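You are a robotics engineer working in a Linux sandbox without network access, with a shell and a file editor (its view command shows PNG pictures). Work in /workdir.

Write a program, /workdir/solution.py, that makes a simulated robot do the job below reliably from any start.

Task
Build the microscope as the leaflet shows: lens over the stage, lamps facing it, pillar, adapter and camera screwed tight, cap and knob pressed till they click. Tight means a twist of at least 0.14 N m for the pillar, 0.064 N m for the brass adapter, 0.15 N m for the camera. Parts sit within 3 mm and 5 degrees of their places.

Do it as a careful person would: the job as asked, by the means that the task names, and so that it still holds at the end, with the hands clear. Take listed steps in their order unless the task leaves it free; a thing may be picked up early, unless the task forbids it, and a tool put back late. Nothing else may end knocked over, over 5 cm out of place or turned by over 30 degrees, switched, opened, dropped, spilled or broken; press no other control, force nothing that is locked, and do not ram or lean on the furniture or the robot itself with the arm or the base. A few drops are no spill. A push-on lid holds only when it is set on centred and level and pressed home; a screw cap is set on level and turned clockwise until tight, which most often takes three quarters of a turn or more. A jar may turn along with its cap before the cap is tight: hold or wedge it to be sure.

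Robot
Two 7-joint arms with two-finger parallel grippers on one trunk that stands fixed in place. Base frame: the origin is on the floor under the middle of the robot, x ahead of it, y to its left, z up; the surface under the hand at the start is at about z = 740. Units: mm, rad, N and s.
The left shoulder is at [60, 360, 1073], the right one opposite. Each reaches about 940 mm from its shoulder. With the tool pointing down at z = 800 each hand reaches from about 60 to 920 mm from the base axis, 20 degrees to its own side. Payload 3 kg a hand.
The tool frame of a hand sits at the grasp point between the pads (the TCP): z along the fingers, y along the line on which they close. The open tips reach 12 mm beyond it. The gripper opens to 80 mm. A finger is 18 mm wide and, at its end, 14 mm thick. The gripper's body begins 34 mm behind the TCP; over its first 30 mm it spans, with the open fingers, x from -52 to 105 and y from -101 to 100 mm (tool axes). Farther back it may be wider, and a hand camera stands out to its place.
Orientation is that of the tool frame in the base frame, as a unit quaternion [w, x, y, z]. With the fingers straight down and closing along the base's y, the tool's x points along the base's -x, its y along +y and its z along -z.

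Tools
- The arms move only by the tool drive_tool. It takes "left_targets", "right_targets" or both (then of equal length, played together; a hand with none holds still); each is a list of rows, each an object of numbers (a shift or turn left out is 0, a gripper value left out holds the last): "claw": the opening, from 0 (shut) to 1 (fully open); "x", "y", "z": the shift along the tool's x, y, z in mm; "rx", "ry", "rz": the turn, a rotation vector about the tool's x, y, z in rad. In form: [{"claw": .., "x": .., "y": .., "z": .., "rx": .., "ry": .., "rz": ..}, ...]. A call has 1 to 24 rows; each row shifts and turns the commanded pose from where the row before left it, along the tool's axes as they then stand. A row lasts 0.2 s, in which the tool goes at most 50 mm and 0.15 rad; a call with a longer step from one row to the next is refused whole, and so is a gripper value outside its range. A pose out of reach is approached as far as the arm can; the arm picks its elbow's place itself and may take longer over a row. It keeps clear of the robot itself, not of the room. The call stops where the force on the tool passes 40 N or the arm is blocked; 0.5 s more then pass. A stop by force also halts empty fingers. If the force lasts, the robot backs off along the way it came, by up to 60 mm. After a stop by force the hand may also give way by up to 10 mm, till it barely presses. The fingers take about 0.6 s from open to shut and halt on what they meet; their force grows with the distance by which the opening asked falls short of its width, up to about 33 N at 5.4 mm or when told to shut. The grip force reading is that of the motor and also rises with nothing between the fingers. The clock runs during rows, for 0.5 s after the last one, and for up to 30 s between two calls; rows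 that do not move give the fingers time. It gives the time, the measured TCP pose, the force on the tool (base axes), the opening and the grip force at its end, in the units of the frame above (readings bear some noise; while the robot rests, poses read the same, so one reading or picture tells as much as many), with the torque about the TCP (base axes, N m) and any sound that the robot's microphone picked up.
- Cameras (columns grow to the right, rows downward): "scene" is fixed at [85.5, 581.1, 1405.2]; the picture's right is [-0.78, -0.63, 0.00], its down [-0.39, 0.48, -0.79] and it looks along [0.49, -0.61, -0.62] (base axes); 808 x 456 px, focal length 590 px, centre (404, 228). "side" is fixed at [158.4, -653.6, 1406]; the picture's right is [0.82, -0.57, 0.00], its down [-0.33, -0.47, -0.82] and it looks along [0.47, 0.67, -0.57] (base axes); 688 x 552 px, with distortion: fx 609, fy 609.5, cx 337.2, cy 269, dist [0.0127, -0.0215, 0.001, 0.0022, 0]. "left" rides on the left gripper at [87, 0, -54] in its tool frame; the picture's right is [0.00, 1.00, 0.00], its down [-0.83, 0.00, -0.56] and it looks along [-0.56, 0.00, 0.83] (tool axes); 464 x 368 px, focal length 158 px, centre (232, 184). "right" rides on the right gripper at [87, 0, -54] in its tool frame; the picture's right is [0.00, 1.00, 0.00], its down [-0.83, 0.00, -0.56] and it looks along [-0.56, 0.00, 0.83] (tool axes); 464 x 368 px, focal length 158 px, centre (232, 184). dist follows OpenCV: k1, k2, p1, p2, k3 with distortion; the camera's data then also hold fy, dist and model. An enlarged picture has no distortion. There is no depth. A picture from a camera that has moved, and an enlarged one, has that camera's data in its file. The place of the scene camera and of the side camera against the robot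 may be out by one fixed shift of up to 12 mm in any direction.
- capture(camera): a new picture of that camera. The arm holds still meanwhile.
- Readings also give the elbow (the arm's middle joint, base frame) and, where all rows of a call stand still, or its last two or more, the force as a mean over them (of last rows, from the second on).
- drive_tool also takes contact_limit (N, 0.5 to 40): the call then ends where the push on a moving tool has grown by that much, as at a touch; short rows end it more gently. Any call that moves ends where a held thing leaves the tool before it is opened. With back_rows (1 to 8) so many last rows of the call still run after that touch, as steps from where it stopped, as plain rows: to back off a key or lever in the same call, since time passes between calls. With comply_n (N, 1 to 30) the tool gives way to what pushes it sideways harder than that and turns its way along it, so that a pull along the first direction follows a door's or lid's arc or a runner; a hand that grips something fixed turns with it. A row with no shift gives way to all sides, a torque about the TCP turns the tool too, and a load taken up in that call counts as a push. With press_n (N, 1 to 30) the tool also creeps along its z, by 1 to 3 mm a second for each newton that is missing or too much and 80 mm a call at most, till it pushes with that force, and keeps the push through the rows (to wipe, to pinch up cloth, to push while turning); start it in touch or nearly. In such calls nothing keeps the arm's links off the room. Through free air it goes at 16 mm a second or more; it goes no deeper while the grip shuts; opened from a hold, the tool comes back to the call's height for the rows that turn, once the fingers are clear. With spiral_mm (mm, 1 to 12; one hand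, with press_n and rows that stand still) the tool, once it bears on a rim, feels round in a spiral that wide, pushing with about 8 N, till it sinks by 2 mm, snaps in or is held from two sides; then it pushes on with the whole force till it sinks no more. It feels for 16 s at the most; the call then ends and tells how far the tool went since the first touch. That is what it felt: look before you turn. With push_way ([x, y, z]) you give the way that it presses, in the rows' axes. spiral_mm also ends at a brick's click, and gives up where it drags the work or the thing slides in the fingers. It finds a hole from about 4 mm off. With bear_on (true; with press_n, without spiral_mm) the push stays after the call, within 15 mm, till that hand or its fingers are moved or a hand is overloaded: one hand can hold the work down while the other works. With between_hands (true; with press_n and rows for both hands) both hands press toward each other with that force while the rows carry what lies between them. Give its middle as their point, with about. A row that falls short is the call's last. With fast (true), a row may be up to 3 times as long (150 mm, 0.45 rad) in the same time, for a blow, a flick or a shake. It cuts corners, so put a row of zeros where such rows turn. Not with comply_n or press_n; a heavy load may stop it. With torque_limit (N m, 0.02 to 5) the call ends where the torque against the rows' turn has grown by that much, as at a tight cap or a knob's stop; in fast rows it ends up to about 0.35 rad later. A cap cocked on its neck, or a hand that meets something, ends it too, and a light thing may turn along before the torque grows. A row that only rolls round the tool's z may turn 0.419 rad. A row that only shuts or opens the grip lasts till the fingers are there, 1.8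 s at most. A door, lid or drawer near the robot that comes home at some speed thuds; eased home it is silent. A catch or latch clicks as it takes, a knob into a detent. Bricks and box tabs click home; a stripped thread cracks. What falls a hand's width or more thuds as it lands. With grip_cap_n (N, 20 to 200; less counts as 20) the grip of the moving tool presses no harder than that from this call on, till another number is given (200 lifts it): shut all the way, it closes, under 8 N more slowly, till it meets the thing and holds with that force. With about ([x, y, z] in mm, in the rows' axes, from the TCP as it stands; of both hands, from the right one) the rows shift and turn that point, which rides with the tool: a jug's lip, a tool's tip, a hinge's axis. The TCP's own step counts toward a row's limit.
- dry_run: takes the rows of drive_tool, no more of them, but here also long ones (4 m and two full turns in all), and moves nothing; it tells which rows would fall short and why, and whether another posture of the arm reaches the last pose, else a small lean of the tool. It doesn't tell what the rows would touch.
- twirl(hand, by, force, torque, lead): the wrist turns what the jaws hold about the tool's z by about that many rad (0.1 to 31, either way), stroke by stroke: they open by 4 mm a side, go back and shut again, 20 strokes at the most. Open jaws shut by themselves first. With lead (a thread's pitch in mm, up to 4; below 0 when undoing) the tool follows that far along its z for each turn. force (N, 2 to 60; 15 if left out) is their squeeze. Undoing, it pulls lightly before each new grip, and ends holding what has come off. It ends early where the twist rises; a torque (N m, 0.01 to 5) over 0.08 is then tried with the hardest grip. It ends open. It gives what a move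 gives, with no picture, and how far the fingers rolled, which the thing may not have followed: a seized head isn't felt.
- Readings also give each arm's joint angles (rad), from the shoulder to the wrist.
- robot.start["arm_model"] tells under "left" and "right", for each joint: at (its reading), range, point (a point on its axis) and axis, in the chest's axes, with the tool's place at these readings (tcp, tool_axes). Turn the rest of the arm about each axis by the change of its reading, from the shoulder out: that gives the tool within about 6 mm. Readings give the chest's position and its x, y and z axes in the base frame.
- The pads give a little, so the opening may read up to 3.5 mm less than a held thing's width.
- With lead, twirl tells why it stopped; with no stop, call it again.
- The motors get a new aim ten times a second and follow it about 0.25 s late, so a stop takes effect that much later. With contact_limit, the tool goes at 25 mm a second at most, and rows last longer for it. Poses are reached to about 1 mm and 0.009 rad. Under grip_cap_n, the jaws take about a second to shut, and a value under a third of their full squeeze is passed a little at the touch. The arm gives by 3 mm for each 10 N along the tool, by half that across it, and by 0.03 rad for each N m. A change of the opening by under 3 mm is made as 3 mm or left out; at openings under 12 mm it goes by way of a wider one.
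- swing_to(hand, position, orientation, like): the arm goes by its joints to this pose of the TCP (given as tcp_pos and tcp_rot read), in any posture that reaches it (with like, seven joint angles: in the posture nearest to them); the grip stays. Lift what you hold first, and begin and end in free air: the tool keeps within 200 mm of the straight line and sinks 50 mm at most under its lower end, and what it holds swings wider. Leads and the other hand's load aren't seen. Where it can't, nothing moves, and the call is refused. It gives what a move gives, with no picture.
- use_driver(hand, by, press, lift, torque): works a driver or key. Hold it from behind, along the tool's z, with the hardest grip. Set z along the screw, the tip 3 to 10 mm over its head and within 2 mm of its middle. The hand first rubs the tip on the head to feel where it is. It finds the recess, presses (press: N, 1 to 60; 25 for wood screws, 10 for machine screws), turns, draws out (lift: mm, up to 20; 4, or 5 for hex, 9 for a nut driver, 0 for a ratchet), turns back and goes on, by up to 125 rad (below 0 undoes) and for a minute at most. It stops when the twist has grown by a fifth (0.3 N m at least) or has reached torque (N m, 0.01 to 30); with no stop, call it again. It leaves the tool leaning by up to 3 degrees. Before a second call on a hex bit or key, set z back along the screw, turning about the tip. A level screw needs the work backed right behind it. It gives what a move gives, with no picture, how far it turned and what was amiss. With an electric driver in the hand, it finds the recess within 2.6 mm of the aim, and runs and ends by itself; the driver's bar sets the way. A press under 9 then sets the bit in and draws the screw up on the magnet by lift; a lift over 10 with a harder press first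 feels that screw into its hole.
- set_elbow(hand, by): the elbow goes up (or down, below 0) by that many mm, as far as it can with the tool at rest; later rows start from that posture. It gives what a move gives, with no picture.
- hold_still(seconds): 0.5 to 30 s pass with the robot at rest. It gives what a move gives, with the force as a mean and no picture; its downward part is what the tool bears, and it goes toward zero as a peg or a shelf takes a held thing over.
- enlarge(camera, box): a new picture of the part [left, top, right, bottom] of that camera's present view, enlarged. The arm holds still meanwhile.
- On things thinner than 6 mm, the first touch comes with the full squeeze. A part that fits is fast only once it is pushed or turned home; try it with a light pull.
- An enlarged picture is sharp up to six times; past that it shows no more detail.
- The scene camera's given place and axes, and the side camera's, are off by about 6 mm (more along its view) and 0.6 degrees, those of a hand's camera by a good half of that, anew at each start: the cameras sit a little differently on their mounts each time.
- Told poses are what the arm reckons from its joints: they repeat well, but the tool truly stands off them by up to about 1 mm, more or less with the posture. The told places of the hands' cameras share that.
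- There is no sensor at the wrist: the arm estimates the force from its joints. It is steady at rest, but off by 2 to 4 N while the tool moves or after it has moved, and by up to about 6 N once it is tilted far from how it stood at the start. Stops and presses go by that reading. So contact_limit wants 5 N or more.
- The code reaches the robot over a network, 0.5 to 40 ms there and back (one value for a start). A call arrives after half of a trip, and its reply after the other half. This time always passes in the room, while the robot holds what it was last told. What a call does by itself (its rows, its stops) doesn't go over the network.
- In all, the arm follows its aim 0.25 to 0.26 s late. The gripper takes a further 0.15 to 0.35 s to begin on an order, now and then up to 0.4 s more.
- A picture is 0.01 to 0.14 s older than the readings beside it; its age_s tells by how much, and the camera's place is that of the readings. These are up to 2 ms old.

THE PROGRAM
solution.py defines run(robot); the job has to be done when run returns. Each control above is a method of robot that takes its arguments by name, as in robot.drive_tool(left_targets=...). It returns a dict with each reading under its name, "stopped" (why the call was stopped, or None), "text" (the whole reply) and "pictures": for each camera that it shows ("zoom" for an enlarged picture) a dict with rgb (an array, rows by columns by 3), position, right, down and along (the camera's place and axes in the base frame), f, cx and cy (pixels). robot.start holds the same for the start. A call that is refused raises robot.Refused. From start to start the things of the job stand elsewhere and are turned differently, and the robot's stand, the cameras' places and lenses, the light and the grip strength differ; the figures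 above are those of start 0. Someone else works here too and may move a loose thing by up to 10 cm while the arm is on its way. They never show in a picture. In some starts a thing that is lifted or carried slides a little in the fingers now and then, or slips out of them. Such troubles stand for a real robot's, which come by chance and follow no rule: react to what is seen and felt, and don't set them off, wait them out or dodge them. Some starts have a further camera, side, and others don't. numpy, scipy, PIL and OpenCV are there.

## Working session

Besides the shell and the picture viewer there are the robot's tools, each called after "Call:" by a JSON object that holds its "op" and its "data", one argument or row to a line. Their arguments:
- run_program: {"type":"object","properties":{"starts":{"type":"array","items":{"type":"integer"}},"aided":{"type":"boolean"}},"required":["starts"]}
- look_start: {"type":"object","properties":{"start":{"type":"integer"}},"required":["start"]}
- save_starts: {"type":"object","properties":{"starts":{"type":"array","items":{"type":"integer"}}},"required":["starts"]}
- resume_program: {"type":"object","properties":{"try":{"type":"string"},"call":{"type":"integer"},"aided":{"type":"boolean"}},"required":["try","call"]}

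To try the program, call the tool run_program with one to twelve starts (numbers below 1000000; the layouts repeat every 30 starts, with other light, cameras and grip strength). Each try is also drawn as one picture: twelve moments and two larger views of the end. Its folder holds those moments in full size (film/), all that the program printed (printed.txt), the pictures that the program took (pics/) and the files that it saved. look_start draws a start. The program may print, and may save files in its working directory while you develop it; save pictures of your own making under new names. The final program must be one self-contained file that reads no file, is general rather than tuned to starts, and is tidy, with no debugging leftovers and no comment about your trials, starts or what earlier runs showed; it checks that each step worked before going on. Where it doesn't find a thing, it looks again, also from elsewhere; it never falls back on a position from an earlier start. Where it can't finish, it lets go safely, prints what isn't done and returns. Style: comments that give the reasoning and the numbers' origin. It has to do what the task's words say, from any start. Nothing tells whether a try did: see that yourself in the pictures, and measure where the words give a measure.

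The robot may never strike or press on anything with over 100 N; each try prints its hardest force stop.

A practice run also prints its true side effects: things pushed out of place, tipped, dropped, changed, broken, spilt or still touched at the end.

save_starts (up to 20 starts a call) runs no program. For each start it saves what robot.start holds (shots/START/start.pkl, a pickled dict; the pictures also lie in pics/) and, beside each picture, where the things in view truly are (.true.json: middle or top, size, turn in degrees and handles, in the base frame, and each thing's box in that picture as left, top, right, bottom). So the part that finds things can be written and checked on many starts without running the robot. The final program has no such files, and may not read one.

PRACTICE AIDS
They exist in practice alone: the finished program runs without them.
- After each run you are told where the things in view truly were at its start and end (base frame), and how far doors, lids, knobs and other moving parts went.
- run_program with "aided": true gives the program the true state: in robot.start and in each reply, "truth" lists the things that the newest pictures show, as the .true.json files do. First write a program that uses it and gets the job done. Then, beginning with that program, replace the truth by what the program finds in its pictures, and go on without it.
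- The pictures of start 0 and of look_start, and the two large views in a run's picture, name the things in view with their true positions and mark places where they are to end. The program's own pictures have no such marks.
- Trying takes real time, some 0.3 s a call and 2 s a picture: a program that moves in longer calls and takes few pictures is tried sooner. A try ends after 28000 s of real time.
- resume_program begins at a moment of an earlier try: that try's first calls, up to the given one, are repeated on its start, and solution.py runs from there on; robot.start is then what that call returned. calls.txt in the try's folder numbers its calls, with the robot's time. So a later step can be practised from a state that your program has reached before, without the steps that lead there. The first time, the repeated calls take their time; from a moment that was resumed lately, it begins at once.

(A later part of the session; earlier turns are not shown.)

Call:
{"op": "resume_program", "data": {
  "try": "036_start133",
  "call": 1279,
  "aided": true
}}

```text
start 133: the program ran to its end; ended at 1912 s after 92 calls; force stops 5, the hardest at 40 N; side effects: none; picture: runs/039_start133/film.png
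truly, at the start (base frame, mm): stage disc middle [493.0, 175.0, 761.0], turned -90.0 degrees; lamp middle [757.0, -77.0, 753.0], turned -70.0 degrees; lamp middle [688.0, -244.0, 757.0], turned 65.0 degrees; height sleeve middle [775.0, 268.0, 775.0], turned -82.0 degrees; focus arm middle [627.0, 275.0, 765.0], turned 110.0 degrees; zoom lens middle [640.0, -89.0, 784.0], turned 123.0 degrees; dimmer knob middle [446.0, 255.0, 756.0], turned 154.0 degrees; pillar middle [693.0, 165.0, 837.0], turned -90.0 degrees; pillar cap middle [779.0, -268.0, 747.0], turned 19.0 degrees; brass adapter middle [698.0, -198.0, 766.0], turned -102.0 degrees; camera middle [547.0, -119.0, 771.0], turned -27.0 degrees; microscope foot middle [608.0, 35.0, 764.0], turned -90.0 degrees; microscope work board middle [593.0, 35.0, 751.0], turned -90.0 degrees; white charging lead middle [717.0, -360.0, 742.0]; black charging lead middle [718.0, -484.0, 742.0]; small flat plug middle [816.0, -334.0, 744.0], turned -90.0 degrees
truly, at the end (base frame, mm): stage disc middle [596.0, 39.0, 765.0], turned -47.0 degrees; lamp middle [598.0, 92.0, 796.0], turned -92.0 degrees; lamp middle [594.0, -13.0, 796.0], turned 88.0 degrees; height sleeve middle [686.0, 36.0, 803.0], turned -115.0 degrees; focus arm middle [638.0, 42.0, 854.0], turned -96.0 degrees; zoom lens middle [597.0, 47.0, 835.0], turned -104.0 degrees; dimmer knob middle [550.0, 95.0, 775.0], turned -44.0 degrees; pillar middle [686.0, 37.0, 857.0], turned -9.0 degrees; pillar cap middle [686.0, 37.0, 945.0], turned 11.0 degrees; brass adapter middle [598.0, 46.0, 883.0], turned -34.0 degrees; camera middle [598.0, 45.0, 918.0], turned -173.0 degrees; microscope foot middle [624.0, 39.0, 764.0], turned -92.0 degrees; microscope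 work board middle [594.0, 36.0, 751.0], turned -90.0 degrees; microscope leaflet middle [933.0, 0.0, 873.0], turned -88.0 degrees
```

```bash
cd /workdir; cat > dev/xl.sh <<'EOF'
cat $(ls -d /workdir/runs/* | tail -1)/log.txt | sed -E 's/ +/ /g; s/\[ /[/g; s/\. / /g; s/\.\]/]/g; s/ \]/]/g; s/ w[0-9.]+ / /' | cut -c1-${1:-170}
EOF
sh dev/xl.sh
```

```text
start [88 60 214 -96 -182] hand [0 0 0] aim [0 0 0] F [0 0 0] cam [587 37 917] 3 lens [590 40 834] pil [679 38] 
released [87 60 214 -101 -178] hand [0.2 -0.1 0.1] aim [0 0 0] F [0 -1 1] cam [587 37 917] 2 lens [590 36 833] pil [680 38] 
touch [87 60 214 -101 -178] hand [-0.9 -0.3 22.6] aim [-1.1 -0.2 21.9] F [0 -2 1] cam [587 37 917] 2 lens [590 36 833] pil [680 38] 
 pushed [87 61 214 -102 -178] hand [-0.9 0.3 21.9] aim [-1 -0.9 9.8] F [-4 -3 20] cam [588 37 916] 2 lens [590 37 833] pil [680 38] 
 turned [85 60 214 -120 -184] hand [3 -1.3 22.3] aim [-1 -0.9 9.8] F [4 -1 22] cam [585 40 917] 4 lens [590 40 833] pil [680 38] 
 off [88 63 214 -136 -198] hand [-1.1 -0.2 27.8] aim [-1.5 -0.4 27.9] F [0 1 1] cam [589 52 917] 2 lens [592 52 833] pil [680 38] 
touch [88 63 214 -136 -198] hand [-0.4 14.9 22.4] aim [-0.3 14.9 21.9] F [1 -1 1] cam [589 52 917] 2 lens [592 52 833] pil [680 38] 
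 pushed [88 63 214 -136 -200] hand [-0.7 15.1 21.5] aim [-1.3 13.5 8.2] F [-2 -1 20] cam [589 53 916] 2 lens [592 53 833] pil [680 38] 
 turned [86 60 214 -146 -202] hand [2.8 13.3 22] aim [-1.3 13.5 8.2] F [4 -3 22] cam [587 54 917] 4 lens [592 56 834] pil [680 38] 
 off [84 113 -141 -120 -202] hand [-0.4 13.8 26.7] aim [-0.7 14.7 27.9] F [0 -2 -1] cam [591 54 917] 2 lens [594 54 833] pil [681 38] 
touch [84 113 -141 -120 -202] hand [2 15.7 22.3] aim [2.2 16.6 21.9] F [0 -1 1] cam [591 54 917] 2 lens [594 54 833] pil [681 38] 
 pushed [84 116 -141 -120 -202] hand [3 15.7 21.7] aim [0.7 15 8] F [1 0 22] cam [590 55 917] 2 lens [594 55 833] pil [681 38] 
 turned [84 78 218 -120 -202] hand [2.9 15.6 21.9] aim [0.7 15 8] F [0 -3 22] cam [590 55 916] 2 lens [594 55 833] pil [681 38] 
 off [86 97 -140 -128 -202] hand [2.5 16.7 28.6] aim [1.9 16.4 27.9] F [-1 1 -1] cam [592 54 917] 2 lens [595 55 833] pil [682 38] 
touch [86 97 -140 -128 -202] hand [3.3 16.7 22.4] aim [3.8 16.2 21.9] F [-1 -1 -1] cam [592 54 917] 2 lens [595 55 833] pil [682 38] 
 pushed [86 101 -141 -129 -202] hand [4.2 17.1 21.7] aim [2.3 14.7 8.6] F [-1 -1 20] cam [592 55 917] 2 lens [595 56 833] pil [682 38] 
 turned [86 63 220 -129 -204] hand [4.5 16.4 21.7] aim [2.3 14.7 8.6] F [1 -1 21] cam [591 55 917] 3 lens [595 56 833] pil [682 38] 
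 off [87 65 -141 -89 -202] hand [4.8 16.3 27.8] aim [3.5 16 27.9] F [0 -3 -1] cam [592 54 917] 2 lens [595 54 833] pil [683 37] 
touch [87 65 -141 -89 -202] hand [4 15.8 22.2] aim [3.1 16.1 21.9] F [1 -2 1] cam [592 54 917] 2 lens [595 54 833] pil [683 37] 
 pushed [87 65 -141 -89 -202] hand [3.9 16.3 21.4] aim [1.9 15 8.4] F [-2 -3 23] cam [592 54 916] 2 lens [596 55 833] pil [683 37] 
 turned [85 60 218 -100 -206] hand [7.3 14.5 22.2] aim [1.9 15 8.4] F [3 -4 23] cam [590 56 917] 4 lens [596 57 833] pil [683 37] 
 off [85 65 -140 -83 -204] hand [3.1 16 28.3] aim [2.7 15.9 27.9] F [1 -3 0] cam [593 56 917] 2 lens [596 56 833] pil [683 37] 
touch [85 65 -140 -83 -204] hand [4.8 18.2 22.8] aim [5 18.3 21.9] F [1 0 -2] cam [593 56 917] 2 lens [596 56 833] pil [683 37] 
 pushed [85 65 -141 -83 -206] hand [4.6 18.7 21.6] aim [4.4 17.5 10.2] F [-3 -2 18] cam [593 56 916] 2 lens [596 57 833] pil [683 37] 
 turned [85 61 -141 -96 -208] hand [7.7 16.9 22.3] aim [4.4 17.5 10.2] F [3 -4 16] cam [591 58 917] 4 lens [596 58 833] pil [683 37] 
 off [88 67 -140 -89 -190] hand [4.7 18.4 28.2] aim [4.7 18 27.9] F [0 1 -2] cam [593 44 918] 1 lens [595 44 834] pil [685 37] 
touch [89 66 -140 -90 -188] hand [4.5 6.1 22.1] aim [4.1 6 21.9] F [1 1 0] cam [593 44 917] 2 lens [596 44 833] pil [685 37] 
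 pushed [89 66 -140 -90 -190] hand [4.3 6.1 21.5] aim [3.3 4.7 8] F [-1 0 22] cam [593 44 916] 2 lens [596 44 833] pil [685 37] 
 turned [87 60 220 -100 -194] hand [7.6 4.1 22] aim [3.3 4.7 8] F [4 -4 22] cam [591 45 917] 4 lens [596 47 833] pil [685 37] 
 off [85 69 -137 -87 -206] hand [3.8 6.6 28.7] aim [3.7 5.8 27.9] F [0 0 -2] cam [596 58 917] 2 lens [598 57 833] pil [685 37] 
touch [85 69 -137 -87 -206] hand [7.8 21.3 23.2] aim [7.4 21.1 21.9] F [0 -2 1] cam [596 58 917] 2 lens [598 57 833] pil [685 37] 
 pushed [85 70 -137 -88 -206] hand [7.4 21.3 21.6] aim [6.8 20.1 8] F [-4 -5 22] cam [595 58 917] 2 lens [598 58 833] pil [685 37] 
 turned [84 60 -143 -93 -208] hand [11.2 18.9 22.1] aim [6.8 20.1 8] F [5 -6 20] cam [594 59 917] 3 lens [599 59 833] pil [685 37] 
 off [83 80 -139 -98 -198] hand [7.4 21 27.8] aim [7.1 20.9 27.9] F [0 0 -1] cam [594 52 917] 2 lens [597 51 833] pil [685 37] 
touch [83 80 -139 -98 -198] hand [3.6 13.1 22.5] aim [3.7 12.9 21.9] F [0 0 0] cam [594 52 917] 2 lens [597 51 833] pil [685 37] 
 pushed [83 81 -139 -99 -200] hand [3.8 13.3 21.3] aim [2.7 12.6 9.8] F [-3 -2 19] cam [594 52 916] 2 lens [598 52 833] pil [685 37] 
 turned [83 60 221 -104 -200] hand [5.9 11.8 21.9] aim [2.7 12.6 9.8] F [1 -4 18] cam [593 52 917] 3 lens [598 53 833] pil [685 37] 
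 off [83 71 -139 -102 -192] hand [3.5 12.5 27.6] aim [3.4 12.7 27.9] F [1 0 -1] cam [594 50 919] 5 lens [597 44 835] pil [686 37] 
```

```bash
cd /workdir; wc -l src/*.py; cat dev/build.py
```

```text
    78 src/a_geom.py
   281 src/b_solids.py
    98 src/c_parts.py
   281 src/d_vision.py
   100 src/e_arm.py
   314 src/f_hand.py
    80 src/g_look.py
   185 src/h_bench.py
   107 src/i_scout.py
   111 src/j_grips.py
   245 src/k_handle.py
    76 src/l_steps.py
   128 src/m_fetch.py
   201 src/n_insert.py
   175 src/o_run.py
  2460 total
import glob
head='''"""Builds the microscope that the leaflet shows."""
'''
src='\n\n'.join(open(f).read().strip('\n')+'\n' for f in sorted(glob.glob('/workdir/src/*.py')))
open('/workdir/final.py','w').write(head+'\n'+src)
```

```bash
cd /workdir; cat src/o_run.py src/n_insert.py
```

```text
# ----------------------------------------------------------------------------
# The job
# ----------------------------------------------------------------------------

TRIES = 9


def swing_of(bench):
    """The angle about the pillar by which the focus arm's ring is off the stage."""
    ring = apply(inverse(bench.foot.pose) @ bench.focus_arm.pose, (-PILLAR_X, 0, RING_TOP))
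    return math.atan2(-ring[1], PILLAR_X - ring[0])


def carry_riders(bench, motion):
    """Follow a motion of the focus arm with all that is built on it."""
    for rider in {*bench.fixed, bench.focus_arm}:
        if rider.model in RIDERS:
            rider.pose = motion @ rider.pose


def centre_lens(bench, hand):
    """Swing the focus arm over the stage by the part that is still in the fingers. The lens turns easily in its ring,
    so the pads are first brought square to the arm, to cage it as they open."""
    part, arm, angle = hand.held, bench.focus_arm, swing_of(bench)
    if part is not arm:
        hand.follow(arc(hand, part.pose, -wrap(heading(hand.pose[:3, 1]) - heading(arm.pose[:3, 1]), math.pi)))
    if abs(angle) * PILLAR_X > 0.6:
        motion = pose(arm.pose[:3, 3], turn(-angle * Z)) @ pose(-arm.pose[:3, 3])
        carry_riders(bench, motion)
        hand.move(motion @ hand.pose, step=2, linger=2)


def measure_swing(bench, hand):
    """Find how far the focus arm has swung. The lamps stop the lens at about ten degrees; only if the arm isn't
    within that is it sought all round, in wider pictures, and then measured again."""
    arm = bench.focus_arm
    for border, reach in ((18, 15), (90, 96), (18, 15)):
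        views, foot_views = close_ups(hand, arm, border, also=bench.foot)
        bench.refit(bench.foot, foot_views)
        before = arm.pose
        guesses = [before @ pose(rotation=turn(Z * angle * DEG)) for angle in range(-reach, reach + 1, 3)]
        share = bench.best_fit(arm, guesses, views, (1.5, 1.5, 1, 0.015, 0.015, 0.02))
        motion, arm.pose = arm.pose @ inverse(before), before
        if share > SURE:
            carry_riders(bench, motion)
            if reach == 15:
                return
    raise Trouble("the focus arm is not on the pillar as it should be")


def survey(bench, hand):
    """After trouble, the foot may have been shoved and the focus arm swung."""
    if bench.focus_arm in bench.fixed:
        measure_swing(bench, hand)
    else:
        bench.refit(bench.foot, close_ups(hand, bench.foot, 25))


def fault(bench, step, attempt):
    """What is amiss with a step, if anything. The task allows 3 mm and 5 degrees. Each part that goes on the focus arm
    swings it a little, so it is centred closely only with the last; the first attempts aim at half of what is allowed."""
    part, (aside, above, angle) = step.part, step.misfit()
    if aside > 2.5 or abs(above) > 2.5 or angle > 4.5 * DEG:
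        return f"the {part.name} is not in its place"
    if (step.click or step.thread) and not step.fast:
        return f"the {part.name} is not fast"
    allowed = 5 if part.model is not CAMERA else 1.4 if attempt < 3 else 2.2
    if part.model in RIDERS and abs(swing_of(bench)) * PILLAR_X > allowed:
        return "the lens is not over the stage"
    return None


def inspect(bench, hand, step, attempt):
    """Look at the part on its mate from two sides."""
    part, model = step.part, step.part.model
    if model in RIDERS:
        measure_swing(bench, hand)
    if pose_gap(part.pose, step.seat_near(part.pose))[0] > 6 and model is not FOCUS_ARM:  # it has slid or swung there
        part.pose = step.seat_near(part.pose)
    views, mate_views = close_ups(hand, part, also=step.mate)
    bench.refit(step.mate, mate_views)
    if bench.best_fit(part, [part.pose, step.seat_near(part.pose)], views,
                      np.repeat([2, min(0.05, 2 / model.radius)], 3)) < SURE:
        raise Trouble(f"the {part.name} does not show in its place")
    aside, above, angle = step.misfit()
    print(f"The {part.name} is {aside:.1f} mm aside, {above:.1f} mm above and {angle / DEG:.1f} degrees off its seat.")
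    if amiss := fault(bench, step, attempt):
        raise Trouble(amiss)
    if model.round:  # its yaw doesn't show, so it takes its seat's; only the lens has play enough to lean
        lean = shortest_turn(step.seat[:3, 2], part.pose[:3, 2]) if model is LENS else np.eye(3)
        part.pose = pose(part.middle, lean @ step.seat[:3, :3]) @ pose(-model.middle)


def fit_part(bench, step):
    """Put the part in, or go on with it where it is on its mate already. Gives the hand that did it."""
    part, again = step.part, step.engaged()
    if again:
        hand = regrip(bench, step)
    else:
        step.fast, step.turned, hand = False, 0.0, fetch(bench, step)
        insert(bench, hand, step)
    try:
        if step.thread and not step.fast:
            screw(bench, hand, step)
        elif again and not step.fast and not lower(hand, step, step.seat_near(part.pose), 0):
            raise Trouble(f"the {part.name} does not go home")
        if part.model in RIDERS:
            with contextlib.suppress(Bump):  # the inspection will tell what has come of it
                centre_lens(bench, hand)
    finally:
        let_go(hand)
    if part.model in SLIDES:
        part.pose = step.seat_near(part.pose)
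    return hand


def build_in(bench, step, attempt):
    """Do a step and check it. One that was done before is only checked."""
    part, hand = step.part, nearer_hands(bench.rig, step.seat[:3, 3])[0]
    if part in bench.fixed:
        bench.fixed.remove(part)
    else:
        if attempt:
            survey(bench, hand)
        part.likely = step.likely()
        locate(bench, part)
        if fault(bench, step, attempt):
            hand = fit_part(bench, step)
    inspect(bench, hand, step, attempt)
    part.margin = 1.0
    bench.fixed.append(part)
    for either in bench.rig.hands:
        either.mishaps.clear()


def free_hands(bench, steps, attempt):
    """After trouble: leave a part that is on its mate there, and put any other down; at last just where it is."""
    for hand, step in itertools.product(bench.rig.hands, steps):
        if hand.held is step.part:
            if step.mate in bench.fixed and step.engaged():
                let_go(hand)
            elif attempt < TRIES - 2:
                lay_aside(bench, hand)
            else:
                hand.move(shifted(hand.aim, (TABLE_HEIGHT - hand.aim[2, 3]) * Z), step=5, contact_limit=TOUCH)
                let_go(hand)


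def persist(bench, steps, work):
    """Try the work, with empty hands, till it goes without trouble. Gives whether it did."""
    for attempt in range(TRIES):
        try:
            free_hands(bench, steps, attempt)
            work(attempt)
            return True
        except Trouble as trouble:
            print(f"Trouble: {trouble}.")
    return False


def run(robot):
    bench = Bench(Rig(robot))
    if not persist(bench, [], functools.partial(explore, bench)):
        print("Not done: the kit was not found, and nothing was built.")
        return
    steps = leaflet_steps(bench)
    # The lamps only stand in their sockets, where a swinging lens may hit them, so they get a second look at the end.
    for step in steps + [step for step in steps if step.part.model in (LAMP, CAMERA)]:
        if step.part.model is PILLAR:
            persist(bench, steps, lambda _: clear_behind_foot(bench))
        if not persist(bench, steps, functools.partial(build_in, bench, step)):
            break
    persist(bench, steps, lambda _: [hand.park() for hand in bench.rig.hands])
    left = [step.part.name for step in steps if step.part not in bench.fixed]
    print(f"Not done: {', '.join(left)}." if left else "The microscope is built.")
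# ----------------------------------------------------------------------------
# Putting a part in, pressing it and screwing it tight
# ----------------------------------------------------------------------------

HOVER = 14.0  # how far over its mate a part is held while both are measured
SHORT = 20 * DEG  # a stroke that ends sooner has met the twist at once


def seat_in_sight(bench, hand, step):
    """The seat as the hand's camera shows it. One view of a small part serves for this moment only."""
    mate, known = step.mate, step.mate.pose
    bench.refit(mate, [snap(hand, apply(step.seat, circle(8) * 15 + step.entry * Z), 35)])
    seat = step.seat_near(step.part.pose)
    if mate is not bench.foot:
        mate.pose = known
    return seat


def insert(bench, hand, step):
    """Line the held part up over its mate by sight, and lower it by feel.

    The focus arm pivots in the pads under about 5 N at its collar, so it can't feel for the pillar; new tries aim
    a little to either side instead. Its collar goes first, by most of its play: friction then frees it, while the
    other way round it would lock."""
    part = step.part
    for aside in (0, 0, 1, -1, 0):
        over = pose((step.entry + HOVER) * Z)
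        if part.model is FOCUS_ARM:
            over = over @ pose(aside * Y, turn(Y * 1.5 * DEG))
        dock = carry(hand, step.places(hand.dock.grip))
        if check_hold(bench, hand):
            continue
        depth = step.thread[0] if step.thread else (inverse(step.seat) @ dock.at)[2, 3]
        hand.move(step.seat_near(dock.at) @ over @ inverse(hand.hold))
        if step.thread:  # begin with a long stroke, so that the thread has caught before the fingers open
            hand.follow(arc(hand, part.pose, stroke_ends(hand, dock.at)[1]))
        for _ in range(3):
            if slid := check_hold(bench, hand):
                break
            seat = seat_in_sight(bench, hand, step)
            error, _ = pose_gap(part.pose, seat @ over)
            hand.move(seat @ over @ inverse(hand.hold))
            if error < 3:
                break
        if not slid and lower(hand, step, seat, depth):
            return
        hand.back_off()
    raise Trouble(f"the {part.name} does not go in")


def lower(hand, step, seat, depth):
    """Lower the part till it is that high over its seat, or till it clicks. Where it bears on a rim, feel for the
    hole. Gives whether it got there."""
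    axis, clicks = seat[:3, 2], hand.rig.clicks

    def there():
        step.fast |= bool(step.click) and hand.rig.clicks > clicks
        off = (inverse(seat) @ step.part.pose)[:3, 3]
        return step.fast if step.click else -3 < off[2] - depth < 2 and math.hypot(off[0], off[1]) < 5

    for force in (step.click or TOUCH) + np.array([0, 5, 0]):
        # Aim a little too deep, so that the touch ends the move, unless the fingers would meet something there.
        drop = (inverse(seat) @ hand.aim @ hand.hold)[2, 3] - depth + (0 if step.part.model in SLIDES else 2.5)
        hand.move(shifted(hand.aim, -axis * drop), step=4, contact_limit=TOUCH)
        if there() or step.part.model is FOCUS_ARM:
            break
        if not hand.drive([{}] * 3, hand.pose, press_n=float(force), spiral_mm=4,
                          push_way=(-axis @ hand.aim[:3, :3]).tolist()):
            # With no stop the robot goes on aiming as deep as it pressed.
            hand.move(shifted(hand.aim, axis * GIVE * force), linger=2)
            hand.aim = hand.pose
        if there():
            break
    return there()


def arc(hand, frame, angle, advance=0.0):
    """The tool's path as it turns about a frame's z (anticlockwise) and sinks along it."""
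    count = max(1, math.ceil(abs(angle) / ROW_TURN))
    return [frame @ pose(-Z * advance * share, turn(Z * angle * share)) @ inverse(frame) @ hand.aim
            for share in np.arange(1, count + 1) / count]


def turning_opening(hand):
    """The camera's corners need the full opening to pass between the fingers."""
    return hand.dock.grip.width + 10 if hand.held.model.round else FULL_OPENING


def stroke_ends(hand, at):
    """How far the hand is to turn about the part's axis, clockwise (below 0) and back. On the focus arm the pads
    have to open and shut more across the arm than along it, or they would send it swinging."""
    things, grip, model, ends = hand.rig.known(but=[hand.held]), hand.dock.grip, hand.held.model, []
    facing = wrap(heading((at @ grip.tool)[:3, 1]) - math.pi / 2, math.pi) if model in RIDERS else 0
    for way in (-1, 1):
        span = (45 if model in RIDERS else 90) * DEG - way * facing
        angles, q = way * np.linspace(0, max(span, 0), 10), hand.posture
        tools = [at @ pose(rotation=turn(Z * angle)) @ grip.tool for angle in angles]
        room = np.minimum(*[hand.room(tools, things, width) for width in (turning_opening(hand), grip.width)])
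        ends.append(0.0)
        for angle, tool, gap in zip(angles, tools, room):
            q = hand.arm.follow(q, [tool]) if gap > 3 else None
            if q is None or hand.arm_room(q, things)[0] < 5 or not hand.arm.low[6] + 0.1 < q[0, 6] < hand.arm.high[6] - 0.1:
                break
            q, ends[-1] = q[0], angle
    return ends


def push(hand, axis, force):
    """Press along the axis by position; press_n would leave the robot's aim at a depth that it doesn't tell.
    The arm bends aside under the push and would shove the foot, so its aim gives way to that, by 0.3 mm a newton."""
    hand.move(hand.aim, linger=2)
    unloaded, start, across = hand.read("mean force"), hand.pose, np.eye(3) - np.outer(axis, axis)
    for _ in range(6):
        felt = hand.read("mean force") - unloaded
        missing, aside = force - felt @ axis, across @ (0.3 * felt - (hand.pose - start)[:3, 3])
        if missing < 3 and np.linalg.norm(aside) < 1.2:
            break
        hand.move(shifted(hand.aim, 0.8 * aside - axis * GIVE * np.clip(missing, 0, 12)), linger=3)


def screw(bench, hand, step):
    """Turn the part on in light strokes till the thread's turns are done, and then tight in short, firm ones.

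    The torque reading is rough: one stroke in seven stops without cause, and one in three misses the twist. So the
    signs are counted. Three early stops show the thread's end as well as the number of turns does, and two more,
    from firm strokes, that it is tight."""
    part, (length, turns, force, twist) = step.part, step.thread
    frame = pose(part.pose[:3, 3], step.seat_near(part.pose)[:3, :3])
    axis, whole = frame[:3, 2], turns * 2 * math.pi
    low, high = stroke_ends(hand, frame)
    if high - low < 2 * SHORT:
        raise Trouble(f"there is no room to turn the {part.name}")
    held, yaw, signs, most = inverse(frame) @ hand.pose, 0.0, 0, max(step.turned, whole) + whole
    while signs < 5:
        if step.turned > most:
            raise Trouble(f"the {part.name} does not come tight")
        if yaw - low < SHORT:
            frame, yaw = grip_anew(bench, hand, frame, yaw, low, high)
            held = hand.dock.grip.tool
        signs = max(signs, 3 * (step.turned > whole + 0.5))
        firm, stop = signs >= 3, None
        with contextlib.suppress(Bump):  # the push and the jolt of a stroke may add up to the robot's limit
            if firm:
                push(hand, axis, force)
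            else:
                hand.move(shifted(hand.aim, -axis * GIVE * 5))
            stroke = min(yaw - low, 2 * SHORT if firm else math.pi)
            pivot = pose((hand.aim @ inverse(held))[:3, 3], frame[:3, :3])  # the arm's bend doesn't turn along
            stop = hand.follow(arc(hand, pivot, -stroke, length * stroke / whole), torque_limit=twist if firm else 0.3)
        now = inverse(frame) @ hand.pose @ inverse(held)
        done = wrap(yaw - heading(now[:3, 0]) - 2) + 2
        if stop is not None:
            signs = signs + (firm or done < SHORT) if stop else max(signs - 1, 0)
        if step.turned < whole:
            frame = shifted(frame, -axis * length * done / whole)
        yaw, step.turned = yaw - done, step.turned + max(done, 0.05)
        with contextlib.suppress(Bump):  # unloaded and back on the axis, but no higher than the pads have slid down
            hand.move(frame @ pose(min(now[2, 3], 0) * Z, turn(Z * yaw)) @ held, linger=1)
    step.fast = True


def grip_anew(bench, hand, frame, yaw, low, high):
    """Let go at that yaw about the frame's z, turn back and take hold again. Gives the new frame and yaw.

    Once let go, a part on the focus arm may swing aside and spin, and the open fingers would sweep it away. So the
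    hand goes over it first, and brings it back afterward. Along the arm, only the whole foot can have shifted."""
    part, grip, drift = hand.held, hand.dock.grip, np.zeros(3)
    hand.release(turning_opening(hand))
    if part.model in RIDERS:
        sight_rider(bench, hand, part)
        drift = frame[:3, :2] @ apply(inverse(frame), part.middle)[:2]
        drift *= np.linalg.norm(drift) > 1.5  # less is within the error of one view
    faces = heading((inverse(frame) @ part.pose)[:3, 0])
    start = high if part.model.round else low + SHORT + (faces - low - SHORT) % (math.pi / 2)
    there, turned = shifted(frame, drift), pose(rotation=turn(Z * start)) @ grip.tool
    if drift.any():
        hand.move(shifted(hand.aim, drift))
    hand.follow(arc(hand, there, start - yaw))
    hand.move(there @ turned)
    hand.shut_on(grip.width)
    if not -4.5 < hand.width - grip.width < 3:
        raise Trouble(f"the fingers missed the {part.name}")
    hand.held, hand.hold = part, inverse(grip.tool)
    if drift.any():
        along = bench.foot.pose[:3, 0]
        frame = shifted(frame, along * (drift @ along))
        hand.move(frame @ turned, step=2)
    return frame, start


def sight_rider(bench, hand, part):
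    """Measure a part on the focus arm between the open fingers; the lamps stop it within 15 mm to either side."""
    hand.rig.rest()
    model, before, spread = part.model, part.pose, (2.5, 2.5, 1.5, 0.02, 0.02, 0.06)
    views = [snap(hand, apply(before, model.shell), 25)]
    if fit_edges(part, views, bench.scenery(), spread, (6, 2, *FINE))[0] < SURE + 0.15:
        guesses = [model.changed(before, np.r_[bench.foot.pose[:3, 1] * aside, before[:3, 2] * yaw * DEG])
                   for aside in range(-15, 16, 5) for yaw in ([0] if model.round else range(-45, 45, 15))]
        if bench.best_fit(part, [part.pose] + guesses, views, spread) < 0.8 * SURE:
            part.pose = before
            raise Trouble(f"the {part.name} has swung out of the fingers")
```

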